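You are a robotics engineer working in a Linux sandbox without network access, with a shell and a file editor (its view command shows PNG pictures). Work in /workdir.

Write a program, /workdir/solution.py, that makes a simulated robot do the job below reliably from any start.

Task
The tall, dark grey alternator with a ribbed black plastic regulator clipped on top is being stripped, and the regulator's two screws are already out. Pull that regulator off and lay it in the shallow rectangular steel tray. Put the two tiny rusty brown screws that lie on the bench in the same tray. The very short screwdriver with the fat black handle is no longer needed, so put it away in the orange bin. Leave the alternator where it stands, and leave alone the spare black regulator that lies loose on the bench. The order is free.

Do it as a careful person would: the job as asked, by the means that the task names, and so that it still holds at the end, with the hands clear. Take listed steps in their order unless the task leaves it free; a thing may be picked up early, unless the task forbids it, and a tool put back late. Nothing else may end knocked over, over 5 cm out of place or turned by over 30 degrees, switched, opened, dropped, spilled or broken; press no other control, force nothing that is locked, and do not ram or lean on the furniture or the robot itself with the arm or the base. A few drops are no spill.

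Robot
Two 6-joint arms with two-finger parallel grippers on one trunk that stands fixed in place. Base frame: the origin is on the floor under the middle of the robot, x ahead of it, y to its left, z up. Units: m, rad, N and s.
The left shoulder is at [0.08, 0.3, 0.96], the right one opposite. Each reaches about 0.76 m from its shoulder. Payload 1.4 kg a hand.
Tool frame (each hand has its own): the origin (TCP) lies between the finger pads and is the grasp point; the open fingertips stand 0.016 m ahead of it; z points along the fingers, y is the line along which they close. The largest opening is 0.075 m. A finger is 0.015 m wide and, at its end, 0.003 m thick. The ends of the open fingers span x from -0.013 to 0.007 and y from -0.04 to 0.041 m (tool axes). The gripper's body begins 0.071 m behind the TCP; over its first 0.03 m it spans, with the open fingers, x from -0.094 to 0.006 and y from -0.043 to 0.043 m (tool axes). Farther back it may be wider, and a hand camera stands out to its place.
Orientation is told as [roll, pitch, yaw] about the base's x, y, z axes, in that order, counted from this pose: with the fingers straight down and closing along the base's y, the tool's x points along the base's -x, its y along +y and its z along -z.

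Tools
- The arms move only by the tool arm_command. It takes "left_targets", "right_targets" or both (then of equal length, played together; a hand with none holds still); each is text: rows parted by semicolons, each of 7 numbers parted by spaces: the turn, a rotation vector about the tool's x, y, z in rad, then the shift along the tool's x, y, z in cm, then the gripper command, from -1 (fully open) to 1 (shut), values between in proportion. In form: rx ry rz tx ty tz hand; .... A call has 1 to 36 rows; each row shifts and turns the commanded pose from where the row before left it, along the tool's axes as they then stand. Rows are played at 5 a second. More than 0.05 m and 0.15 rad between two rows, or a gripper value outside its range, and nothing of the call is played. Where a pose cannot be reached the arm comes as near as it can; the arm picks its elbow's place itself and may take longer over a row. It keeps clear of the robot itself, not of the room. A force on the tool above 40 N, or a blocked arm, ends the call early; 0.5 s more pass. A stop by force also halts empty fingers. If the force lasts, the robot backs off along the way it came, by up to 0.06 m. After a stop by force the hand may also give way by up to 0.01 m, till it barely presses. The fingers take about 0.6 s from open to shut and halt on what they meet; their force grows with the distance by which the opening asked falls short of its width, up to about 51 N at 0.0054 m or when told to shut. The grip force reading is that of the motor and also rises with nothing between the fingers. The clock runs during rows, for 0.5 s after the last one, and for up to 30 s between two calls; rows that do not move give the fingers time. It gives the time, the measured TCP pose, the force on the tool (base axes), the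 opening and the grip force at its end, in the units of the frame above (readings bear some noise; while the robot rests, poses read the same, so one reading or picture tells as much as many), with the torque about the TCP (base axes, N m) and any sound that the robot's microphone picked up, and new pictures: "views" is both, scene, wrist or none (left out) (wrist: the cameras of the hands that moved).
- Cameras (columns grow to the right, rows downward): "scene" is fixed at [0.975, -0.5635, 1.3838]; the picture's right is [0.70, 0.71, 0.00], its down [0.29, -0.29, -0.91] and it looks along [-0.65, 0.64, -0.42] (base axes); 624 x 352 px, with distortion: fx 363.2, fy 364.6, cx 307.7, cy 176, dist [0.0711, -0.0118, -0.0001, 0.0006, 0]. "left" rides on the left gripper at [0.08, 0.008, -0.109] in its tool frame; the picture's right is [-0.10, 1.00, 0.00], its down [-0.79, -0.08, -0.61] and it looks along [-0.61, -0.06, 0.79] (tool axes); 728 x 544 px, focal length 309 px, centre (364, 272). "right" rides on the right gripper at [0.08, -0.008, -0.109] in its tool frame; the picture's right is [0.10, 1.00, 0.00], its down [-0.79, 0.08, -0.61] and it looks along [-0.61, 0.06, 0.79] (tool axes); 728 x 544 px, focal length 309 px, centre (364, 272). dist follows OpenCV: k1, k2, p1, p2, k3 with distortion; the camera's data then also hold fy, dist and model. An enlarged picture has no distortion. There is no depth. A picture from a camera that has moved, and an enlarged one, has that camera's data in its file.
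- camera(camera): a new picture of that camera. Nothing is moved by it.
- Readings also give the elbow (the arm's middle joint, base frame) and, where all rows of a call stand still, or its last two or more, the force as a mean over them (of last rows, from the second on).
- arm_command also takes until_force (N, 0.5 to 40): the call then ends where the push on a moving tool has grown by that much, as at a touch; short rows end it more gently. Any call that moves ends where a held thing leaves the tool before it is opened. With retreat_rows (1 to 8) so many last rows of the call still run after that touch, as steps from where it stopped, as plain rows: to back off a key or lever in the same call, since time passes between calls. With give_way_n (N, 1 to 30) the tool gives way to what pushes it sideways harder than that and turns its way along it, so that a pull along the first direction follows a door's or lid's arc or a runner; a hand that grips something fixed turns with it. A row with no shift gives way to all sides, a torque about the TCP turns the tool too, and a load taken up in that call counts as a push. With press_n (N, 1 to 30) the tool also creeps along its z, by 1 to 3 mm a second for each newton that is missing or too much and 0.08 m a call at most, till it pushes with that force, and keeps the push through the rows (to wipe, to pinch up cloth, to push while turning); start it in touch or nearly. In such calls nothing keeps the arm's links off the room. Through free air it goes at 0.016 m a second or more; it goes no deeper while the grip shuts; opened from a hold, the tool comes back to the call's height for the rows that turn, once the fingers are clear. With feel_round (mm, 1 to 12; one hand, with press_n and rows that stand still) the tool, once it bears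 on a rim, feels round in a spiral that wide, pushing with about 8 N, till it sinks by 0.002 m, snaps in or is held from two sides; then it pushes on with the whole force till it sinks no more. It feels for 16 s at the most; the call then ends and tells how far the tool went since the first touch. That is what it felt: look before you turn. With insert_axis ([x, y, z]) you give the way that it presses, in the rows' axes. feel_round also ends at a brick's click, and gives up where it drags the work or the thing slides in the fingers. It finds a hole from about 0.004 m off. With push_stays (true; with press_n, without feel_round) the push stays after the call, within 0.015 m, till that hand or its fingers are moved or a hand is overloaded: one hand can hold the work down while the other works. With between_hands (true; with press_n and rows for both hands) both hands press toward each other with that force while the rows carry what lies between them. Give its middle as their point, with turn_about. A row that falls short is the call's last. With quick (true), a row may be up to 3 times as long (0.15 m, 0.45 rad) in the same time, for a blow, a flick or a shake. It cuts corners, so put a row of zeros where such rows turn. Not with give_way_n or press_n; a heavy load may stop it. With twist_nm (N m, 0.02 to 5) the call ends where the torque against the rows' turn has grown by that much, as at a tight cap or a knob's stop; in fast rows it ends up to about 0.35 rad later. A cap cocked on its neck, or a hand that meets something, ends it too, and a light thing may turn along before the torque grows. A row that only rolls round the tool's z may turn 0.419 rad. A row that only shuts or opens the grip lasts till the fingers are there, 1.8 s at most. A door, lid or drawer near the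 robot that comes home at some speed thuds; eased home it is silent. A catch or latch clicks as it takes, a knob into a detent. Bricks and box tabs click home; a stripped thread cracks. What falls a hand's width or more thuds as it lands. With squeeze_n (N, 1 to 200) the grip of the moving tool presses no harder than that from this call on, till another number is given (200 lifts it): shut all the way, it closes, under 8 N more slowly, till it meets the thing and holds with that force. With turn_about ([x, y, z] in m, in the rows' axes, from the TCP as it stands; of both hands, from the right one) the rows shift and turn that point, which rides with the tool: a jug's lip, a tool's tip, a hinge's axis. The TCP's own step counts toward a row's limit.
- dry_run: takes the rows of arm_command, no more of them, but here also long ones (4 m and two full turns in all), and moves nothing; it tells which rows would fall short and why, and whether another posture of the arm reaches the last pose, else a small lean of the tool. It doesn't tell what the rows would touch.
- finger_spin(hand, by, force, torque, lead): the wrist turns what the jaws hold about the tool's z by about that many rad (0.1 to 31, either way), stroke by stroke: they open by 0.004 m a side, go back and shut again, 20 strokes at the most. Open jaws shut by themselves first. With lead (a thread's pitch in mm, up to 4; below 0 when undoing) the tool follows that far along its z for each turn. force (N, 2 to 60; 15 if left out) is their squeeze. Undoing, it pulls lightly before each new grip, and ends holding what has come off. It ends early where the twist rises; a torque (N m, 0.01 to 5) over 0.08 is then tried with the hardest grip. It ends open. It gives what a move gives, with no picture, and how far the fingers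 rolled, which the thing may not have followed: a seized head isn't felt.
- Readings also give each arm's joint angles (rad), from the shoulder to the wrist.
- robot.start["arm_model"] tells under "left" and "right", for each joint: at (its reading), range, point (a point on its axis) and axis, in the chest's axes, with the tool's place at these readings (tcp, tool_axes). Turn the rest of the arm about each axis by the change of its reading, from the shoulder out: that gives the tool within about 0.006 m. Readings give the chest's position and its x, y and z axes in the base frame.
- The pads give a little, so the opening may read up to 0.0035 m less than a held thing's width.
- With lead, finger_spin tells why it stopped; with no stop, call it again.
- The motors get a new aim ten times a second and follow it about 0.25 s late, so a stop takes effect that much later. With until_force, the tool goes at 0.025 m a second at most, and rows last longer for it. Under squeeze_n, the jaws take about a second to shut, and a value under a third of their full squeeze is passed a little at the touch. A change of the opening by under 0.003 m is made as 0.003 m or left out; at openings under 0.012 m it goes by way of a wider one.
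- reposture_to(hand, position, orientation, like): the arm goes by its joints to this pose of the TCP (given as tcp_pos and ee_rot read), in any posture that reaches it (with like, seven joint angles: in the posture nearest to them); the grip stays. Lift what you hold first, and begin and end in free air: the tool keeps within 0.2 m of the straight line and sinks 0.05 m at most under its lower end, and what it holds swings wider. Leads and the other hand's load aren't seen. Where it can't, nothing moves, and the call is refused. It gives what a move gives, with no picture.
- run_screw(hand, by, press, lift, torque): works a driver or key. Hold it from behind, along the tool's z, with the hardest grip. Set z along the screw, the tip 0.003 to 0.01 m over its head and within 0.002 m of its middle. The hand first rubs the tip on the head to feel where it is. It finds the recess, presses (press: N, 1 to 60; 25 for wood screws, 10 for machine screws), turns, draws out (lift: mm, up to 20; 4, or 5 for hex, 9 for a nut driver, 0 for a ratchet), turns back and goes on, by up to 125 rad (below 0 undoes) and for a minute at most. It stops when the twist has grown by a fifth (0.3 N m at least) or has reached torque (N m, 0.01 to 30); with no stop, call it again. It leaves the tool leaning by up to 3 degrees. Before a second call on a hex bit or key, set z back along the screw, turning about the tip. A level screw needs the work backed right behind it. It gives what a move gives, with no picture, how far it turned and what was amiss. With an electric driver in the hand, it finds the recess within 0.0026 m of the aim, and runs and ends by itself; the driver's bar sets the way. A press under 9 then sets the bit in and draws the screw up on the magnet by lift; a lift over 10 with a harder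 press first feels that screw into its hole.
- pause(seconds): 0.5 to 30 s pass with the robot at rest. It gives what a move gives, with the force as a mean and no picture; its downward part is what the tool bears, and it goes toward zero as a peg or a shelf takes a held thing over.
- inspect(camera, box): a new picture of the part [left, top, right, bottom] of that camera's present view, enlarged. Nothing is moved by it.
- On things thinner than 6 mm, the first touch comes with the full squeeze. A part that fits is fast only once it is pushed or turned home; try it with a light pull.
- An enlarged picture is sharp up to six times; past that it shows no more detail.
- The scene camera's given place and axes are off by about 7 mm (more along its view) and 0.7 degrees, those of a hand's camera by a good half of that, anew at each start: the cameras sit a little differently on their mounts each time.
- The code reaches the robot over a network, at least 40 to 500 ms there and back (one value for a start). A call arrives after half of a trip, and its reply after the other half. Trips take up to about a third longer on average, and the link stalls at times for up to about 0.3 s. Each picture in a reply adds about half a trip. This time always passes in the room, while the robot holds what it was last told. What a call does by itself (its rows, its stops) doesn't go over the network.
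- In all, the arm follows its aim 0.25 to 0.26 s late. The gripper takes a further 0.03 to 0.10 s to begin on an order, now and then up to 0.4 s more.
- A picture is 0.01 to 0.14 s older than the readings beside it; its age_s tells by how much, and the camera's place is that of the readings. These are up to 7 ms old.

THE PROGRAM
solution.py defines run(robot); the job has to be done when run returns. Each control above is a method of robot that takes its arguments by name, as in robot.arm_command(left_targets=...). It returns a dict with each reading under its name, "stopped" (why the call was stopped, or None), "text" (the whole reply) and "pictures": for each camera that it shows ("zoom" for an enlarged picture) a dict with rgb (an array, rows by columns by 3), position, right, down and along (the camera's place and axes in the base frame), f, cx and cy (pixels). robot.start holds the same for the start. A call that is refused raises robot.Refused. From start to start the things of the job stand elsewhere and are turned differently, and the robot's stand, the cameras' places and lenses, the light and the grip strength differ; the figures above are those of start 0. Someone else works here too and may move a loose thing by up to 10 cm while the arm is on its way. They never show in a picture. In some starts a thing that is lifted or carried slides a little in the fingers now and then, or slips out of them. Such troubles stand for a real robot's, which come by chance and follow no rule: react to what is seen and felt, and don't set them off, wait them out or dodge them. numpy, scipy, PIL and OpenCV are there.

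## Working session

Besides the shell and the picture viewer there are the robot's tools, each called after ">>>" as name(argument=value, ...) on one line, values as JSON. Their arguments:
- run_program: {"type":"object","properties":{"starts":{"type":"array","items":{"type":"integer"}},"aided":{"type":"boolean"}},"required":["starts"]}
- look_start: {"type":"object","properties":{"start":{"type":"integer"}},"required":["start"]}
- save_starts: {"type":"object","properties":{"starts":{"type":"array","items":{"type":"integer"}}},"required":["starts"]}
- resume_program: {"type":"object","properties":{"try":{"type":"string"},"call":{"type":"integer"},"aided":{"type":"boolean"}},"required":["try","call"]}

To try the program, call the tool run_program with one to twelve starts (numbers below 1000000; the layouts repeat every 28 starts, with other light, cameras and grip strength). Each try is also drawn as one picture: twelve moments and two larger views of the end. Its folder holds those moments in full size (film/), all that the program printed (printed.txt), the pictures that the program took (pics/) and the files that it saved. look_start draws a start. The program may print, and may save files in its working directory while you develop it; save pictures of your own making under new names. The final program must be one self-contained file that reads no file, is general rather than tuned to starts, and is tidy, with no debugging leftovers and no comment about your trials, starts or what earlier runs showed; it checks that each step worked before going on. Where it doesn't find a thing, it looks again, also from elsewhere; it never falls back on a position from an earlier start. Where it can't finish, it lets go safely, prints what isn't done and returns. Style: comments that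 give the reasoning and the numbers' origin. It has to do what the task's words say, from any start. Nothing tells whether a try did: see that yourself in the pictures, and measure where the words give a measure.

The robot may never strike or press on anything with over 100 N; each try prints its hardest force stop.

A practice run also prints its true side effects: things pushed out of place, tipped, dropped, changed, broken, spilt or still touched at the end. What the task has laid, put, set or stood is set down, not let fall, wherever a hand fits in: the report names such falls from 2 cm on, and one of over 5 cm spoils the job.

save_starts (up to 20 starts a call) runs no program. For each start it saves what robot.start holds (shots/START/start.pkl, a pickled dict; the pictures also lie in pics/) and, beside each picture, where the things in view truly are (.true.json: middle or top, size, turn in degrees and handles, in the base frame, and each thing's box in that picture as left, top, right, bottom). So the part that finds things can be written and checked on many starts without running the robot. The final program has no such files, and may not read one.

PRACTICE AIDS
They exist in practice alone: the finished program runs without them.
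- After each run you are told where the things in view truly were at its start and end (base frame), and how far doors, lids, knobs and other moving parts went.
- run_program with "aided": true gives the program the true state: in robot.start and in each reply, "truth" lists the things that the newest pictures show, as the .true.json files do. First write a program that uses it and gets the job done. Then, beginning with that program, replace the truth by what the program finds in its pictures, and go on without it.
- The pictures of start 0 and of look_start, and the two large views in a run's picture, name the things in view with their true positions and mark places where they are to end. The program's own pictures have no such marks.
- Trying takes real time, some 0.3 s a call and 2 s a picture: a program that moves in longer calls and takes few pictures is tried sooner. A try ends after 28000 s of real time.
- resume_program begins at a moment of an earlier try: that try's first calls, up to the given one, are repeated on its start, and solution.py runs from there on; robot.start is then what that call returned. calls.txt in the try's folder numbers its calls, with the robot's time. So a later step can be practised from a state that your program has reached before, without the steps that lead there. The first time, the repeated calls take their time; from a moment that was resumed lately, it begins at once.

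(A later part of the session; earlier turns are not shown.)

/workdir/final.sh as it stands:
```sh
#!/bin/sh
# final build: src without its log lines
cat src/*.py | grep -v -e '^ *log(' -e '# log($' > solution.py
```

>>> run_program(starts=[127,128,129,130,131,132,134,135,136,139])

```text
start 127: the program ran to its end; ended at 413 s after 257 calls; force stops 0; side effects: none; picture: runs/065_start127/film.png
truly, at the start (base frame, m): worn regulator middle [0.598, 0.036, 1.022], turned -78.0 degrees; steel parts tray top [0.61, -0.125, 0.883], turned 0.0 degrees; regulator screw middle [0.509, -0.112, 0.886], turned -130.0 degrees; steel parts tray middle [0.61, -0.125, 0.891], turned 0.0 degrees; regulator screw middle [0.515, -0.077, 0.886], turned -129.0 degrees; stubby screwdriver middle [0.645, 0.237, 0.896], turned -90.0 degrees; orange parts bin middle [0.59, -0.25, 0.915], turned 0.0 degrees; red test lead middle [0.501, 0.185, 0.831]; black test lead middle [0.501, 0.154, 0.806]; red tool tin middle [0.571, 0.413, 0.892], turned -19.0 degrees; red test probe middle [0.534, 0.151, 0.885], turned -22.0 degrees; cross-peen hammer middle [0.56, -0.535, 0.894], turned -102.0 degrees; red tin lid middle [0.591, 0.469, 0.892], turned to 180.0 degrees (shut 0.0, open 180.0); multimeter dial middle [0.653, 0.312, 0.915], turned to 0.0 degrees (shut -100.0, open 100.0); digital multimeter middle [0.662, 0.313, 0.901], turned -86.0 degrees; black test probe middle [0.569, 0.089, 0.885], turned -26.0 degrees
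truly, at the end (base frame, m): worn regulator middle [0.619, -0.125, 0.898], turned -89.0 degrees; steel parts tray top [0.61, -0.125, 0.883], turned 0.0 degrees; regulator screw middle [0.564, -0.105, 0.89], turned -145.0 degrees; steel parts tray middle [0.61, -0.125, 0.891], turned 0.0 degrees; regulator screw middle [0.567, -0.14, 0.89], turned -125.0 degrees; stubby screwdriver middle [0.594, -0.249, 0.899], turned -92.0 degrees; orange parts bin middle [0.59, -0.25, 0.915], turned 0.0 degrees; red test probe middle [0.534, 0.151, 0.885], turned -22.0 degrees; red tool tin middle [0.571, 0.413, 0.892], turned -19.0 degrees; red test lead middle [0.501, 0.185, 0.831]; cross-peen hammer middle [0.56, -0.535, 0.894], turned -102.0 degrees; multimeter dial middle [0.653, 0.312, 0.915], turned to 0.0 degrees (shut -100.0, open 100.0); black test lead middle [0.501, 0.154, 0.806]; red tin lid middle [0.591, 0.469, 0.892], turned to 180.0 degrees (shut 0.0, open 180.0); black test probe middle [0.569, 0.089, 0.885], turned -26.0 degrees; digital multimeter middle [0.662, 0.313, 0.901], turned -86.0 degrees
truly, parts that move: red tin lid turns from 0 (shut) to 180 (open) degrees: 180 at the start, 180 to 180 on the way, 180 at the end; multimeter dial turns from -100 (shut) to 100 (open) degrees: 0 at the start, 0 to 0 on the way, 0 at the end; small bench drawer slides from 0 (shut) to 320 (open) mm: 0 at the start, 0 to 0 on the way, 0 at the end; wrench trigger slides from 0 (shut) to 7 (open) mm: -0 at the start, -0 to -0 on the way, -0 at the end; wrench direction switch slides from -3 (shut) to 3 (open) mm: -3 at the start, -3 to -3 on the way, -3 at the end; yellow hold button slides from 0 (shut) to 2 (open) mm: -0 at the start, -0 to -0 on the way, -0 at the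 end; wrench socket turns from 0 (shut) to 360 (open) degrees: 0 at the start, 0 to 0 on the way, 0 at the end; battery release button slides from 0 (shut) to 2 (open) mm: -0 at the start, -0 to -0 on the way, -0 at the end

start 128: the program ran to its end; ended at 1978 s after 569 calls; force stops 0; side effects: none; picture: runs/065_start128/film.png
truly, at the start (base frame, m): worn regulator middle [0.548, 0.036, 1.022], turned -78.0 degrees; steel parts tray top [0.56, -0.125, 0.883], turned 0.0 degrees; regulator screw middle [0.452, -0.145, 0.886], turned -19.0 degrees; steel parts tray middle [0.56, -0.125, 0.891], turned 0.0 degrees; stubby screwdriver middle [0.595, 0.237, 0.896], turned -90.0 degrees; orange parts bin middle [0.54, -0.25, 0.915], turned 0.0 degrees; red test lead middle [0.451, 0.185, 0.831]; red tool tin middle [0.521, 0.413, 0.892], turned -19.0 degrees; black test lead middle [0.451, 0.154, 0.806]; cross bit middle [0.513, 0.424, 0.89], turned -105.0 degrees; red test probe middle [0.484, 0.151, 0.885], turned -22.0 degrees; multimeter dial middle [0.603, 0.312, 0.915], turned to 0.0 degrees (shut -100.0, open 100.0); digital multimeter middle [0.612, 0.313, 0.901], turned -86.0 degrees; red tin lid middle [0.541, 0.469, 0.892], turned to 180.0 degrees (shut 0.0, open 180.0); black test probe middle [0.519, 0.089, 0.885], turned -26.0 degrees; cross-peen hammer middle [0.51, -0.535, 0.894], turned -102.0 degrees
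truly, at the end (base frame, m): worn regulator middle [0.547, 0.034, 1.023], turned -74.0 degrees; steel parts tray top [0.56, -0.125, 0.883], turned 0.0 degrees; regulator screw middle [0.512, -0.105, 0.89], turned -26.0 degrees; steel parts tray middle [0.56, -0.125, 0.891], turned 0.0 degrees; regulator screw middle [0.511, -0.142, 0.89], turned -33.0 degrees; stubby screwdriver middle [0.539, -0.248, 0.899], turned -89.0 degrees; orange parts bin middle [0.54, -0.25, 0.915], turned 0.0 degrees; cross bit middle [0.513, 0.41, 0.89], turned -103.0 degrees; red test probe middle [0.484, 0.151, 0.885], turned -22.0 degrees; cross bit middle [0.513, 0.424, 0.89], turned -105.0 degrees; red tool tin middle [0.521, 0.413, 0.892], turned -19.0 degrees; cross-peen hammer middle [0.51, -0.535, 0.894], turned -102.0 degrees; red test lead middle [0.451, 0.185, 0.831]; flat bit middle [0.552, 0.396, 0.89], turned -113.0 degrees; flat bit middle [0.551, 0.407, 0.89], turned -117.0 degrees; multimeter dial middle [0.603, 0.312, 0.915], turned to 0.0 degrees (shut -100.0, open 100.0)
truly, parts that move: multimeter dial turns from -100 (shut) to 100 (open) degrees: 0 at the start, 0 to 0 on the way, 0 at the end; red tin lid turns from 0 (shut) to 180 (open) degrees: 180 at the start, 180 to 180 on the way, 180 at the end; wrench socket turns from 0 (shut) to 360 (open) degrees: 0 at the start, 0 to 0 on the way, 0 at the end; small bench drawer slides from 0 (shut) to 320 (open) mm: 0 at the start, 0 to 0 on the way, 0 at the end; wrench direction switch slides from -3 (shut) to 3 (open) mm: -3 at the start, -3 to -3 on the way, -3 at the end; wrench trigger slides from 0 (shut) to 7 (open) mm: -0 at the start, -0 to -0 on the way, -0 at the end; battery release button slides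 from 0 (shut) to 2 (open) mm: -0 at the start, -0 to -0 on the way, -0 at the end; yellow hold button slides from 0 (shut) to 2 (open) mm: -0 at the start, -0 to -0 on the way, -0 at the end
Not done: the regulator into the steel tray: the regulator was not found.

start 129: the program ran to its end; ended at 414 s after 270 calls; force stops 0; side effects: none; picture: runs/065_start129/film.png
truly, at the start (base frame, m): worn regulator middle [0.598, 0.036, 1.022], turned -78.0 degrees; steel parts tray top [0.61, -0.125, 0.883], turned 0.0 degrees; regulator screw middle [0.503, -0.087, 0.886], turned -69.0 degrees; steel parts tray middle [0.61, -0.125, 0.891], turned 0.0 degrees; regulator screw middle [0.52, -0.05, 0.886], turned -90.0 degrees; stubby screwdriver middle [0.645, 0.237, 0.896], turned -90.0 degrees; orange parts bin middle [0.593, -0.25, 0.915], turned 1.0 degrees; red test lead middle [0.501, 0.185, 0.831]; black test lead middle [0.501, 0.154, 0.806]; red tool tin middle [0.571, 0.413, 0.892], turned -19.0 degrees; red test probe middle [0.534, 0.151, 0.885], turned -22.0 degrees; cross-peen hammer middle [0.56, -0.535, 0.894], turned -102.0 degrees; red tin lid middle [0.591, 0.469, 0.892], turned to 180.0 degrees (shut 0.0, open 180.0); multimeter dial middle [0.653, 0.312, 0.915], turned to 0.0 degrees (shut -100.0, open 100.0); digital multimeter middle [0.662, 0.313, 0.901], turned -86.0 degrees; black test probe middle [0.569, 0.089, 0.885], turned -26.0 degrees
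truly, at the end (base frame, m): worn regulator middle [0.627, -0.123, 0.898], turned -91.0 degrees; steel parts tray top [0.61, -0.126, 0.883], turned 0.0 degrees; regulator screw middle [0.565, -0.142, 0.89], turned -99.0 degrees; steel parts tray middle [0.61, -0.126, 0.891], turned 0.0 degrees; regulator screw middle [0.561, -0.108, 0.89], turned -117.0 degrees; stubby screwdriver middle [0.594, -0.248, 0.899], turned -91.0 degrees; orange parts bin middle [0.593, -0.25, 0.915], turned 1.0 degrees; red test probe middle [0.534, 0.151, 0.885], turned -22.0 degrees; red test lead middle [0.501, 0.185, 0.831]; red tool tin middle [0.571, 0.413, 0.892], turned -19.0 degrees; cross-peen hammer middle [0.56, -0.535, 0.894], turned -102.0 degrees; black test lead middle [0.501, 0.154, 0.806]; multimeter dial middle [0.653, 0.312, 0.915], turned to 0.0 degrees (shut -100.0, open 100.0); red tin lid middle [0.591, 0.469, 0.892], turned to 180.0 degrees (shut 0.0, open 180.0); black test probe middle [0.569, 0.089, 0.885], turned -26.0 degrees; digital multimeter middle [0.662, 0.313, 0.901], turned -86.0 degrees
truly, parts that move: red tin lid turns from 0 (shut) to 180 (open) degrees: 180 at the start, 180 to 180 on the way, 180 at the end; multimeter dial turns from -100 (shut) to 100 (open) degrees: 0 at the start, 0 to 0 on the way, 0 at the end; small bench drawer slides from 0 (shut) to 320 (open) mm: 0 at the start, 0 to 0 on the way, 0 at the end; wrench socket turns from 0 (shut) to 360 (open) degrees: 0 at the start, 0 to 0 on the way, 0 at the end; wrench direction switch slides from -3 (shut) to 3 (open) mm: -3 at the start, -3 to -3 on the way, -3 at the end; wrench trigger slides from 0 (shut) to 7 (open) mm: -0 at the start, -0 to -0 on the way, -0 at the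 end; yellow hold button slides from 0 (shut) to 2 (open) mm: -0 at the start, -0 to -0 on the way, -0 at the end; battery release button slides from 0 (shut) to 2 (open) mm: -0 at the start, -0 to -0 on the way, -0 at the end

start 130: the program ran to its end; ended at 453 s after 253 calls; force stops 0; side effects: none; picture: runs/065_start130/film.png
truly, at the start (base frame, m): worn regulator middle [0.548, 0.086, 1.022], turned -78.0 degrees; steel parts tray top [0.56, -0.075, 0.883], turned 0.0 degrees; regulator screw middle [0.456, -0.099, 0.886], turned -111.0 degrees; steel parts tray middle [0.56, -0.075, 0.891], turned 0.0 degrees; regulator screw middle [0.456, -0.067, 0.886], turned 163.0 degrees; stubby screwdriver middle [0.595, 0.287, 0.896], turned -90.0 degrees; orange parts bin middle [0.54, -0.2, 0.915], turned 0.0 degrees; red test lead middle [0.451, 0.235, 0.831]; red test probe middle [0.484, 0.201, 0.885], turned -22.0 degrees; black test lead middle [0.451, 0.204, 0.806]; cross bit middle [0.513, 0.46, 0.89], turned -103.0 degrees; black test probe middle [0.519, 0.139, 0.885], turned -26.0 degrees; red tool tin middle [0.521, 0.463, 0.892], turned -19.0 degrees; cross bit middle [0.513, 0.474, 0.89], turned -105.0 degrees; multimeter dial middle [0.603, 0.362, 0.915], turned to 0.0 degrees (shut -100.0, open 100.0); flat bit middle [0.551, 0.457, 0.89], turned -117.0 degrees
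truly, at the end (base frame, m): worn regulator middle [0.574, -0.075, 0.898], turned -90.0 degrees; steel parts tray top [0.56, -0.075, 0.883], turned 0.0 degrees; regulator screw middle [0.512, -0.056, 0.89], turned -107.0 degrees; steel parts tray middle [0.56, -0.075, 0.891], turned 0.0 degrees; regulator screw middle [0.514, -0.091, 0.89], turned 161.0 degrees; stubby screwdriver middle [0.546, -0.199, 0.899], turned -90.0 degrees; orange parts bin middle [0.54, -0.2, 0.915], turned 0.0 degrees; red test probe middle [0.484, 0.201, 0.885], turned -22.0 degrees; cross-peen hammer middle [0.51, -0.485, 0.894], turned -102.0 degrees; red test lead middle [0.451, 0.235, 0.831]; red tool tin middle [0.521, 0.463, 0.892], turned -19.0 degrees; black test probe middle [0.519, 0.139, 0.885], turned -26.0 degrees; black test lead middle [0.451, 0.204, 0.806]; multimeter dial middle [0.603, 0.362, 0.915], turned to 0.0 degrees (shut -100.0, open 100.0); digital multimeter middle [0.612, 0.363, 0.901], turned -86.0 degrees; dirty alternator middle [0.575, 0.092, 0.956], turned -78.0 degrees
truly, parts that move: multimeter dial turns from -100 (shut) to 100 (open) degrees: 0 at the start, 0 to 0 on the way, 0 at the end; wrench socket turns from 0 (shut) to 360 (open) degrees: 0 at the start, 0 to 0 on the way, 0 at the end; wrench trigger slides from 0 (shut) to 7 (open) mm: -0 at the start, -0 to -0 on the way, -0 at the end; small bench drawer slides from 0 (shut) to 320 (open) mm: 0 at the start, 0 to 0 on the way, 0 at the end; battery release button slides from 0 (shut) to 2 (open) mm: -0 at the start, -0 to -0 on the way, -0 at the end; yellow hold button slides from 0 (shut) to 2 (open) mm: -0 at the start, -0 to -0 on the way, -0 at the end; wrench direction switch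 slides from -3 (shut) to 3 (open) mm: -3 at the start, -3 to -3 on the way, -3 at the end

start 131: the program ran to its end; ended at 1163 s after 637 calls; force stops 0; side effects: none; picture: runs/065_start131/film.png
truly, at the start (base frame, m): worn regulator middle [0.548, 0.086, 1.022], turned -78.0 degrees; steel parts tray top [0.56, -0.075, 0.883], turned 0.0 degrees; steel parts tray middle [0.56, -0.075, 0.891], turned 0.0 degrees; regulator screw middle [0.452, -0.024, 0.886], turned 14.0 degrees; stubby screwdriver middle [0.595, 0.287, 0.896], turned -90.0 degrees; orange parts bin middle [0.54, -0.2, 0.915], turned 0.0 degrees; red test lead middle [0.451, 0.235, 0.831]; red test probe middle [0.484, 0.201, 0.885], turned -22.0 degrees; black test lead middle [0.451, 0.204, 0.806]; cross bit middle [0.513, 0.46, 0.89], turned -103.0 degrees; red tool tin middle [0.521, 0.463, 0.892], turned -19.0 degrees; black test probe middle [0.519, 0.139, 0.885], turned -26.0 degrees; cross bit middle [0.513, 0.474, 0.89], turned -105.0 degrees; flat bit middle [0.552, 0.446, 0.89], turned -113.0 degrees; multimeter dial middle [0.603, 0.362, 0.915], turned to 0.0 degrees (shut -100.0, open 100.0); flat bit middle [0.551, 0.457, 0.89], turned -117.0 degrees
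truly, at the end (base frame, m): worn regulator middle [0.574, -0.074, 0.898], turned -90.0 degrees; steel parts tray top [0.56, -0.074, 0.883], turned 0.0 degrees; regulator screw middle [0.515, -0.088, 0.89], turned -129.0 degrees; steel parts tray middle [0.56, -0.074, 0.891], turned 0.0 degrees; stubby screwdriver middle [0.543, -0.199, 0.899], turned -90.0 degrees; orange parts bin middle [0.54, -0.2, 0.915], turned 0.0 degrees; red test probe middle [0.484, 0.201, 0.885], turned -22.0 degrees; red test lead middle [0.451, 0.235, 0.831]; cross-peen hammer middle [0.51, -0.485, 0.894], turned -102.0 degrees; cross bit middle [0.513, 0.46, 0.89], turned -103.0 degrees; red tool tin middle [0.521, 0.463, 0.892], turned -19.0 degrees; black test probe middle [0.519, 0.139, 0.885], turned -26.0 degrees; cross bit middle [0.513, 0.474, 0.89], turned -105.0 degrees; black test lead middle [0.451, 0.204, 0.806]; multimeter dial middle [0.603, 0.362, 0.915], turned to 0.0 degrees (shut -100.0, open 100.0); flat bit middle [0.552, 0.446, 0.89], turned -113.0 degrees
truly, parts that move: multimeter dial turns from -100 (shut) to 100 (open) degrees: 0 at the start, 0 to 0 on the way, 0 at the end; wrench socket turns from 0 (shut) to 360 (open) degrees: 0 at the start, 0 to 0 on the way, 0 at the end; wrench trigger slides from 0 (shut) to 7 (open) mm: -0 at the start, -0 to -0 on the way, -0 at the end; wrench direction switch slides from -3 (shut) to 3 (open) mm: -3 at the start, -3 to -3 on the way, -3 at the end; small bench drawer slides from 0 (shut) to 320 (open) mm: 0 at the start, 0 to 0 on the way, 0 at the end; yellow hold button slides from 0 (shut) to 2 (open) mm: -0 at the start, -0 to -0 on the way, -0 at the end; battery release button slides from 0 (shut)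 to 2 (open) mm: -0 at the start, -0 to -0 on the way, -0 at the end; red tin lid turns from 0 (shut) to 180 (open) degrees: 180 at the start, 180 to 180 on the way, 180 at the end
Not done: the screw into the steel tray: the screw was not found.

start 132: the program did not end by itself; ended at 38 s after 18 calls; force stops 0; side effects: none; picture: runs/065_start132/film.png
truly, at the start (base frame, m): worn regulator middle [0.548, 0.036, 1.022], turned -78.0 degrees; steel parts tray top [0.56, -0.125, 0.883], turned 0.0 degrees; regulator screw middle [0.457, -0.084, 0.886], turned 92.0 degrees; steel parts tray middle [0.56, -0.125, 0.891], turned 0.0 degrees; regulator screw middle [0.459, -0.119, 0.886], turned -88.0 degrees; stubby screwdriver middle [0.595, 0.237, 0.896], turned -90.0 degrees; orange parts bin middle [0.54, -0.25, 0.915], turned 0.0 degrees; red test lead middle [0.451, 0.185, 0.831]; red tool tin middle [0.521, 0.413, 0.892], turned -19.0 degrees; cross bit middle [0.513, 0.424, 0.89], turned -105.0 degrees; black test lead middle [0.451, 0.154, 0.806]; red test probe middle [0.484, 0.151, 0.885], turned -22.0 degrees; multimeter dial middle [0.603, 0.312, 0.915], turned to 0.0 degrees (shut -100.0, open 100.0); digital multimeter middle [0.612, 0.313, 0.901], turned -86.0 degrees; red tin lid middle [0.541, 0.469, 0.892], turned to 180.0 degrees (shut 0.0, open 180.0); black test probe middle [0.519, 0.089, 0.885], turned -26.0 degrees
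truly, at the end (base frame, m): worn regulator middle [0.548, 0.036, 1.022], turned -78.0 degrees; steel parts tray top [0.56, -0.125, 0.883], turned 0.0 degrees; regulator screw middle [0.457, -0.084, 0.886], turned 92.0 degrees; steel parts tray middle [0.56, -0.125, 0.891], turned 0.0 degrees; regulator screw middle [0.459, -0.119, 0.886], turned -88.0 degrees; stubby screwdriver middle [0.595, 0.237, 0.896], turned -90.0 degrees; orange parts bin middle [0.54, -0.25, 0.915], turned 0.0 degrees; red test probe middle [0.484, 0.151, 0.885], turned -22.0 degrees; red tool tin middle [0.521, 0.413, 0.892], turned -19.0 degrees; red test lead middle [0.451, 0.185, 0.831]; cross-peen hammer middle [0.51, -0.535, 0.894], turned -102.0 degrees; multimeter dial middle [0.603, 0.312, 0.915], turned to 0.0 degrees (shut -100.0, open 100.0); red tin lid middle [0.541, 0.469, 0.892], turned to 180.0 degrees (shut 0.0, open 180.0); digital multimeter middle [0.612, 0.313, 0.901], turned -86.0 degrees; black test lead middle [0.451, 0.154, 0.806]; black test probe middle [0.519, 0.089, 0.885], turned -26.0 degrees
truly, parts that move: multimeter dial turns from -100 (shut) to 100 (open) degrees: 0 at the start, 0 to 0 on the way, 0 at the end; red tin lid turns from 0 (shut) to 180 (open) degrees: 180 at the start, 180 to 180 on the way, 180 at the end; wrench socket turns from 0 (shut) to 360 (open) degrees: 0 at the start, 0 to 0 on the way, 0 at the end; wrench trigger slides from 0 (shut) to 7 (open) mm: -0 at the start, -0 to -0 on the way, -0 at the end; small bench drawer slides from 0 (shut) to 320 (open) mm: 0 at the start, 0 to 0 on the way, 0 at the end; wrench direction switch slides from -3 (shut) to 3 (open) mm: -3 at the start, -3 to -3 on the way, -3 at the end

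start 134: the program ran to its end; ended at 458 s after 256 calls; force stops 0; side effects: none; picture: runs/065_start134/film.png
truly, at the start (base frame, m): worn regulator middle [0.548, 0.086, 1.022], turned -78.0 degrees; steel parts tray top [0.56, -0.075, 0.883], turned 0.0 degrees; regulator screw middle [0.456, -0.116, 0.886], turned 86.0 degrees; steel parts tray middle [0.56, -0.075, 0.891], turned 0.0 degrees; regulator screw middle [0.457, -0.071, 0.886], turned 11.0 degrees; stubby screwdriver middle [0.595, 0.287, 0.896], turned -90.0 degrees; orange parts bin middle [0.54, -0.2, 0.915], turned 0.0 degrees; red test lead middle [0.451, 0.235, 0.831]; red test probe middle [0.484, 0.201, 0.885], turned -22.0 degrees; black test lead middle [0.451, 0.204, 0.806]; cross bit middle [0.513, 0.46, 0.89], turned -103.0 degrees; black test probe middle [0.519, 0.139, 0.885], turned -26.0 degrees; red tool tin middle [0.521, 0.463, 0.892], turned -19.0 degrees; cross bit middle [0.513, 0.474, 0.89], turned -105.0 degrees; flat bit middle [0.552, 0.446, 0.89], turned -113.0 degrees; multimeter dial middle [0.603, 0.362, 0.915], turned to 0.0 degrees (shut -100.0, open 100.0)
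truly, at the end (base frame, m): worn regulator middle [0.57, -0.075, 0.898], turned -91.0 degrees; steel parts tray top [0.56, -0.076, 0.883], turned 0.0 degrees; regulator screw middle [0.525, -0.093, 0.89], turned 91.0 degrees; steel parts tray middle [0.56, -0.076, 0.891], turned 0.0 degrees; regulator screw middle [0.513, -0.06, 0.89], turned -9.0 degrees; stubby screwdriver middle [0.536, -0.2, 0.899], turned -90.0 degrees; orange parts bin middle [0.54, -0.2, 0.915], turned 0.0 degrees; red test probe middle [0.484, 0.201, 0.885], turned -22.0 degrees; cross-peen hammer middle [0.51, -0.485, 0.894], turned -102.0 degrees; red test lead middle [0.451, 0.235, 0.831]; cross bit middle [0.513, 0.46, 0.89], turned -103.0 degrees; black test probe middle [0.519, 0.139, 0.885], turned -26.0 degrees; red tool tin middle [0.521, 0.463, 0.892], turned -19.0 degrees; cross bit middle [0.513, 0.474, 0.89], turned -105.0 degrees; black test lead middle [0.451, 0.204, 0.806]; multimeter dial middle [0.603, 0.362, 0.915], turned to 0.0 degrees (shut -100.0, open 100.0)
truly, parts that move: multimeter dial turns from -100 (shut) to 100 (open) degrees: 0 at the start, 0 to 0 on the way, 0 at the end; wrench socket turns from 0 (shut) to 360 (open) degrees: 0 at the start, 0 to 0 on the way, 0 at the end; wrench direction switch slides from -3 (shut) to 3 (open) mm: -3 at the start, -3 to -3 on the way, -3 at the end; wrench trigger slides from 0 (shut) to 7 (open) mm: -0 at the start, -0 to -0 on the way, -0 at the end; small bench drawer slides from 0 (shut) to 320 (open) mm: 0 at the start, 0 to 0 on the way, 0 at the end; yellow hold button slides from 0 (shut) to 2 (open) mm: -0 at the start, -0 to -0 on the way, -0 at the end; battery release button slides from 0 (shut)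 to 2 (open) mm: -0 at the start, -0 to -0 on the way, -0 at the end

start 135: the program ran to its end; ended at 754 s after 403 calls; force stops 0; side effects: stubby screwdriver was let fall 2 cm into its place; picture: runs/065_start135/film.png
truly, at the start (base frame, m): worn regulator middle [0.598, 0.036, 1.022], turned -78.0 degrees; steel parts tray top [0.61, -0.125, 0.883], turned 0.0 degrees; steel parts tray middle [0.61, -0.125, 0.891], turned 0.0 degrees; regulator screw middle [0.506, -0.095, 0.886], turned 151.0 degrees; stubby screwdriver middle [0.645, 0.237, 0.896], turned -90.0 degrees; orange parts bin middle [0.59, -0.25, 0.915], turned 0.0 degrees; red test lead middle [0.501, 0.185, 0.831]; black test lead middle [0.501, 0.154, 0.806]; red test probe middle [0.534, 0.151, 0.885], turned -22.0 degrees; red tool tin middle [0.571, 0.413, 0.892], turned -19.0 degrees; cross-peen hammer middle [0.56, -0.535, 0.894], turned -102.0 degrees; red tin lid middle [0.591, 0.469, 0.892], turned to 180.0 degrees (shut 0.0, open 180.0); multimeter dial middle [0.653, 0.312, 0.915], turned to 0.0 degrees (shut -100.0, open 100.0); digital multimeter middle [0.662, 0.313, 0.901], turned -86.0 degrees; black test probe middle [0.569, 0.089, 0.885], turned -26.0 degrees; small bench drawer middle [0.644, -0.225, 0.753], slid to 0.0 (shut 0.0, open 0.32)
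truly, at the end (base frame, m): worn regulator middle [0.621, -0.129, 0.898], turned -93.0 degrees; steel parts tray top [0.61, -0.125, 0.883], turned 0.0 degrees; regulator screw middle [0.575, -0.108, 0.89], turned 160.0 degrees; steel parts tray middle [0.61, -0.125, 0.891], turned 0.0 degrees; regulator screw middle [0.567, -0.142, 0.89], turned 122.0 degrees; stubby screwdriver middle [0.593, -0.028, 0.894], turned 136.0 degrees; orange parts bin middle [0.59, -0.25, 0.915], turned 0.0 degrees; red test probe middle [0.534, 0.151, 0.885], turned -22.0 degrees; cross bit middle [0.563, 0.424, 0.89], turned -105.0 degrees; red tool tin middle [0.571, 0.413, 0.892], turned -19.0 degrees; red test lead middle [0.501, 0.185, 0.831]; cross-peen hammer middle [0.56, -0.535, 0.894], turned -102.0 degrees; flat bit middle [0.601, 0.407, 0.89], turned -117.0 degrees; multimeter dial middle [0.653, 0.312, 0.915], turned to 0.0 degrees (shut -100.0, open 100.0); black test lead middle [0.501, 0.154, 0.806]; red tin lid middle [0.591, 0.469, 0.892], turned to 180.0 degrees (shut 0.0, open 180.0)
truly, parts that move: red tin lid turns from 0 (shut) to 180 (open) degrees: 180 at the start, 180 to 180 on the way, 180 at the end; multimeter dial turns from -100 (shut) to 100 (open) degrees: 0 at the start, 0 to 0 on the way, 0 at the end; small bench drawer slides from 0 (shut) to 320 (open) mm: 0 at the start, 0 to 0 on the way, 0 at the end; wrench socket turns from 0 (shut) to 360 (open) degrees: 0 at the start, 0 to 0 on the way, 0 at the end; wrench trigger slides from 0 (shut) to 7 (open) mm: -0 at the start, -0 to -0 on the way, -0 at the end; wrench direction switch slides from -3 (shut) to 3 (open) mm: -3 at the start, -3 to -3 on the way, -3 at the end; yellow hold button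 slides from 0 (shut) to 2 (open) mm: -0 at the start, -0 to -0 on the way, -0 at the end; battery release button slides from 0 (shut) to 2 (open) mm: -0 at the start, -0 to -0 on the way, -0 at the end
Not done: the screwdriver into the orange bin: no hand gets at the screwdriver.

start 136: the program ran to its end; ended at 495 s after 269 calls; force stops 0; side effects: none; picture: runs/065_start136/film.png
truly, at the start (base frame, m): worn regulator middle [0.548, 0.036, 1.022], turned -78.0 degrees; steel parts tray top [0.56, -0.125, 0.883], turned 0.0 degrees; regulator screw middle [0.46, -0.118, 0.886], turned -35.0 degrees; steel parts tray middle [0.56, -0.125, 0.891], turned 0.0 degrees; regulator screw middle [0.467, -0.07, 0.886], turned -102.0 degrees; stubby screwdriver middle [0.595, 0.237, 0.896], turned -90.0 degrees; orange parts bin middle [0.54, -0.25, 0.915], turned 0.0 degrees; red test lead middle [0.451, 0.185, 0.831]; red tool tin middle [0.521, 0.413, 0.892], turned -19.0 degrees; cross bit middle [0.513, 0.424, 0.89], turned -105.0 degrees; black test lead middle [0.451, 0.154, 0.806]; red test probe middle [0.484, 0.151, 0.885], turned -22.0 degrees; multimeter dial middle [0.603, 0.312, 0.915], turned to 0.0 degrees (shut -100.0, open 100.0); digital multimeter middle [0.612, 0.313, 0.901], turned -86.0 degrees; red tin lid middle [0.541, 0.469, 0.892], turned to 180.0 degrees (shut 0.0, open 180.0); black test probe middle [0.519, 0.089, 0.885], turned -26.0 degrees
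truly, at the end (base frame, m): worn regulator middle [0.572, -0.123, 0.898], turned -89.0 degrees; steel parts tray top [0.56, -0.125, 0.883], turned 0.0 degrees; regulator screw middle [0.515, -0.105, 0.89], turned -53.0 degrees; steel parts tray middle [0.56, -0.125, 0.891], turned 0.0 degrees; regulator screw middle [0.515, -0.141, 0.89], turned -82.0 degrees; stubby screwdriver middle [0.539, -0.248, 0.899], turned -88.0 degrees; orange parts bin middle [0.54, -0.25, 0.915], turned 0.0 degrees; cross bit middle [0.513, 0.424, 0.89], turned -105.0 degrees; red tool tin middle [0.521, 0.413, 0.892], turned -19.0 degrees; red test probe middle [0.484, 0.151, 0.885], turned -22.0 degrees; cross-peen hammer middle [0.51, -0.535, 0.894], turned -102.0 degrees; red test lead middle [0.451, 0.185, 0.831]; multimeter dial middle [0.603, 0.312, 0.915], turned to 0.0 degrees (shut -100.0, open 100.0); red tin lid middle [0.541, 0.469, 0.892], turned to 180.0 degrees (shut 0.0, open 180.0); digital multimeter middle [0.612, 0.313, 0.901], turned -86.0 degrees; black test lead middle [0.451, 0.154, 0.806]
truly, parts that move: multimeter dial turns from -100 (shut) to 100 (open) degrees: 0 at the start, 0 to 0 on the way, 0 at the end; red tin lid turns from 0 (shut) to 180 (open) degrees: 180 at the start, 180 to 180 on the way, 180 at the end; wrench socket turns from 0 (shut) to 360 (open) degrees: 0 at the start, 0 to 0 on the way, 0 at the end; wrench trigger slides from 0 (shut) to 7 (open) mm: -0 at the start, -0 to -0 on the way, -0 at the end; small bench drawer slides from 0 (shut) to 320 (open) mm: 0 at the start, 0 to 0 on the way, 0 at the end; wrench direction switch slides from -3 (shut) to 3 (open) mm: -3 at the start, -3 to -3 on the way, -3 at the end; yellow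 hold button slides from 0 (shut) to 2 (open) mm: -0 at the start, -0 to -0 on the way, -0 at the end; battery release button slides from 0 (shut) to 2 (open) mm: -0 at the start, -0 to -0 on the way, -0 at the end

start 139: the program ran to its end; ended at 422 s after 252 calls; force stops 0; side effects: probe red was pushed out of place; picture: runs/065_start139/film.png
truly, at the start (base frame, m): worn regulator middle [0.498, -0.014, 1.022], turned -78.0 degrees; regulator screw middle [0.402, -0.073, 0.886], turned 105.0 degrees; steel parts tray middle [0.51, -0.175, 0.891], turned 0.0 degrees; regulator screw middle [0.402, -0.123, 0.886], turned -46.0 degrees; stubby screwdriver middle [0.545, 0.187, 0.896], turned -90.0 degrees; orange parts bin middle [0.49, -0.3, 0.915], turned 0.0 degrees; red tool tin middle [0.471, 0.363, 0.892], turned -19.0 degrees; red test lead middle [0.401, 0.135, 0.831]; red tin lid middle [0.491, 0.419, 0.892], turned to 180.0 degrees (shut 0.0, open 180.0); black test lead middle [0.401, 0.104, 0.806]; red test probe middle [0.434, 0.101, 0.885], turned -22.0 degrees; cross-peen hammer middle [0.46, -0.585, 0.894], turned -102.0 degrees; multimeter dial middle [0.553, 0.262, 0.915], turned to 0.0 degrees (shut -100.0, open 100.0); digital multimeter middle [0.562, 0.263, 0.901], turned -86.0 degrees; small bench drawer middle [0.544, -0.275, 0.753], slid to 0.0 (shut 0.0, open 0.32); black test probe middle [0.469, 0.039, 0.885], turned -26.0 degrees
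truly, at the end (base frame, m): worn regulator middle [0.521, -0.175, 0.898], turned -89.0 degrees; steel parts tray top [0.51, -0.175, 0.883], turned 0.0 degrees; regulator screw middle [0.459, -0.156, 0.89], turned 72.0 degrees; steel parts tray middle [0.51, -0.175, 0.891], turned 0.0 degrees; regulator screw middle [0.458, -0.191, 0.89], turned -72.0 degrees; stubby screwdriver middle [0.492, -0.299, 0.899], turned -89.0 degrees; orange parts bin middle [0.49, -0.3, 0.915], turned 0.0 degrees; red tool tin middle [0.471, 0.363, 0.892], turned -19.0 degrees; red tin lid middle [0.491, 0.419, 0.892], turned to 180.0 degrees (shut 0.0, open 180.0); multimeter dial middle [0.553, 0.262, 0.915], turned to -0.0 degrees (shut -100.0, open 100.0); digital multimeter middle [0.562, 0.263, 0.901], turned -86.0 degrees; cross-peen hammer middle [0.46, -0.585, 0.894], turned -102.0 degrees; wrench socket middle [0.637, 0.213, 1.07], turned to 0.0 degrees (shut 0.0, open 360.0); red spray button middle [0.627, 0.434, 1.079], slid to -0.0 (shut 0.0, open 0.002); black test lead middle [0.403, 0.125, 0.801]; rotor assembly middle [0.64, -0.4, 0.941], turned -108.0 degrees
truly, parts that move: red tin lid turns from 0 (shut) to 180 (open) degrees: 180 at the start, 180 to 180 on the way, 180 at the end; multimeter dial turns from -100 (shut) to 100 (open) degrees: 0 at the start, 0 to 0 on the way, -0 at the end; small bench drawer slides from 0 (shut) to 320 (open) mm: 0 at the start, 0 to 0 on the way, 0 at the end; wrench socket turns from 0 (shut) to 360 (open) degrees: 0 at the start, 0 to 0 on the way, 0 at the end; yellow hold button slides from 0 (shut) to 2 (open) mm: -0 at the start, -0 to -0 on the way, -0 at the end; wrench trigger slides from 0 (shut) to 7 (open)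 mm: -0 at the start, -0 to -0 on the way, -0 at the end; wrench direction switch slides from -3 (shut) to 3 (open) mm: -3 at the start, -3 to -3 on the way, -3 at the end; battery release button slides from 0 (shut) to 2 (open) mm: -0 at the start, -0 to -0 on the way, -0 at the end
```

```bash
cd /workdir; ls runs/065_start132; cat runs/065_start132/printed.txt | tail -8; cut -c1-150 runs/065_start132/log.txt | tail; tail -3 runs/065_start132/calls.txt; for s in 128 131 135 139; do echo "-- $s"; grep -n -e TROUBLE -e STOPPED -e TEXT runs/065_start$s/log.txt | cut -c1-130 | head -8; done
```

```text
calls.txt
data.pkl
film
film.png
log.txt
pics
printed.txt
solution.py
calibrated 807 0.28
bench 0.8776
  find steel tray 14 0.26 [ 557 -127  899] [1 0 0] | 0.19 [599 297 899] [1 0 0] | 0.17 [ 537 -128  899] [0 0 0]
  find orange bin 14 0.24 [ 540 -253  946] [0 0 0] | 0.16 [ 485 -253  946] [1 0 0] | 0.11 [ 582 -252  946] [1 0 0]
  find regulator on the alternator 14 0.24 [ 535   31 1017] [12  0  0] | 0.06 [ 769  271 1017] [-147    0    0] | 0.06 [ 768  289 1019] [173   0   0]
  find screwdriver 14 0.56 [573 235 894] [0 0 0] | 0.36 [470 428 894] [-21   0   0] | 0.28 [573 399 894] [140   0   0]
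16 32.7 s arm_command
17 34.6 s arm_command
18 38.2 s arm_command
-- 128
220:STOPPED stopped in row 1 (left hand): the held thing left the tool; the commanded pose is now the measured one 255.8
221:TEXT ['stopped in row 1 (left hand): the held thing left the tool; the commanded pose is now the measured one']
223:TROUBLE the screwdriver slipped out of the fingers
423:STOPPED stopped in row 7 (right hand): the held thing left the tool; the commanded pose is now the measured one 438.8
424:TEXT ['stopped in row 7 (right hand): the held thing left the tool; the commanded pose is now the measured one']
426:TROUBLE the regulator slipped out of the fingers
580:TROUBLE the regulator was not found
736:TROUBLE the regulator was not found
-- 131
52:STOPPED stopped in row 1 (right hand): the held thing left the tool; the commanded pose is now the measured one 101.5
53:TEXT ['stopped in row 1 (right hand): the held thing left the tool; the commanded pose is now the measured one']
55:TROUBLE the screw slipped out of the fingers
179:TROUBLE the screw was not found
319:TROUBLE the screw was not found
638:TROUBLE the screw was not found
764:TROUBLE the screw was not found
992:TROUBLE the screw was not found
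-- 135
250:STOPPED stopped in row 2 (right hand): the held thing left the tool; the commanded pose is now the measured one 286.9
251:TEXT ['stopped in row 2 (right hand): the held thing left the tool; the commanded pose is now the measured one']
253:TROUBLE the screwdriver slipped out of the fingers
396:TROUBLE the screwdriver was not found
544:TROUBLE the screwdriver was not found
721:TROUBLE no hand gets at the screwdriver
744:TROUBLE no hand gets at the screwdriver
-- 139
```

```bash
cd /workdir && wc -l src/*.py dev.py && cat build.sh final.sh && cat dev.py && ls runs | tail -15
```

```text
   179 src/a_geometry.py
    90 src/b_views.py
   208 src/c_hand.py
    98 src/d_calibration.py
    24 src/e_survey.py
    67 src/f_charts.py
   467 src/g_things.py
   250 src/h_room.py
   513 src/i_job.py
    61 dev.py
  1957 total
#!/bin/sh
# dev build: src + dev helpers + extra files
cat src/*.py dev.py "$@" > solution.py
#!/bin/sh
# final build: src without its log lines
cat src/*.py | grep -v -e '^ *log(' -e '# log($' > solution.py
import pickle
np.set_printoptions(linewidth=170,suppress=True,precision=1)
LOGF=[]
def log(*a):
    if not LOGF: LOGF.append(open('log.txt','w'))
    print(*a,file=LOGF[0],flush=True)
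def pack(v): return dict(rgb=v.rgb,axes=v.axes,place=v.place,f=v.focal,cx=v.centre[0]+.5,cy=v.centre[1]+.5,clear=v.clear.astype(np.uint8))
def unpack(d):
    v=View(d,d['axes'],d['place']);v.clear=d['clear'].astype(np.float32);return v
def _dev():
    n=[0]
    def wrap_(name):
        f=getattr(Hand,name)
        def g(self,*a,**k):
            v=f(self,*a,**k);n[0]+=1
            pickle.dump(pack(v),open('%s%02d.pkl'%(name,n[0]),'wb'));log('   %s%02d'%(name,n[0]),self.side);return v
        setattr(Hand,name,g)
    wrap_('look');wrap_('zoom')
    ri=Room.__init__
    def init(self,P,views):
        ri(self,P,views);pickle.dump(dict(points=P,bench=self.bench,survey=[pack(v) for v in views],balanced=1),open('data.pkl','wb'))
    Room.__init__=init
if __name__!='__main__': _dev()

# state dumps for the resume harness: state_CALL.pkl
def _things():
    d={n:o for n,o in globals().items() if isinstance(o,Thing)};d.update(S0=SCREWS[0],S1=SCREWS[1]);return d
class _Robot:
    def __init__(s,r): s.r=r;s.n=0;s.start=r.start;s.Refused=r.Refused
    def __getattr__(s,k):
        def f(**a):
            s.n+=1;return getattr(s.r,k)(**a)
        return f
def dump_state(job,tag):
    class P(pickle.Pickler):
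        def persistent_id(s,o):
            if isinstance(o,type) and o.__module__==__name__ and o.__name__ in globals(): return ('g',o.__name__)
            if isinstance(o,Thing): return ('t',next(n for n,t in _things().items() if t is o))
            if isinstance(o,View): return ('v',next((i for i,v in enumerate(job.room.first_views) if v is o),0))
            if isinstance(o,_Robot): return ('r',0)
    n=job.hands[0].robot.n;P(open('state%03d.pkl'%n,'wb')).dump(job);log('STATE',n,tag)
def load_state(folder,n,robot=None):
    vs=[unpack(x) for x in pickle.load(open(folder+'/data.pkl','rb'))['survey']]
    class U(pickle.Unpickler):
        def persistent_load(s,p): return {'g':globals(),'t':_things(),'v':vs,'r':[robot]}[p[0]][p[1]]
    job=U(open(folder+'/state%03d.pkl'%n,'rb')).load();job.room.views=job.room.first_views
    job.room.__dict__.setdefault('snags',[])
    if 'first_poses' not in job.room.__dict__:
        job.room.first_poses={};job.room.first_poses={SCREWDRIVER:max(((SCREWDRIVER.match(showing(vs,p),p[None],3*MM,job.room)[0],p) for p in SCREWDRIVER.find(vs,WHOLE_BENCH,job.room,.7)),key=lambda e:e[0])[1]}
    for h in job.hands:
        if h.load is not None and not hasattr(h.load,'width'): h.load.width=h.reading.opening
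        if h.load is not None and not hasattr(h.load,'body'): h.load.body=h.load.points[:len(h.load.part.body)]
    return job
def _dev2():
    global run
    r0,adv,pk=run,Job.advance,Job.pick
    run=lambda robot:r0(_Robot(robot))
    def advance(job,part): dump_state(job,'advance '+part.name);return adv(job,part)
    def pick(job,hand,part,form): pk(job,hand,part,form);dump_state(job,'picked %s %s'%(part.name,hand.side))
    Job.advance,Job.pick=advance,pick
if __name__!='__main__': _dev2()
060_start123
061_start123
062_start123
063_start105
064_start105
065_start127
065_start128
065_start129
065_start130
065_start131
065_start132
065_start134
065_start135
065_start136
065_start139
```

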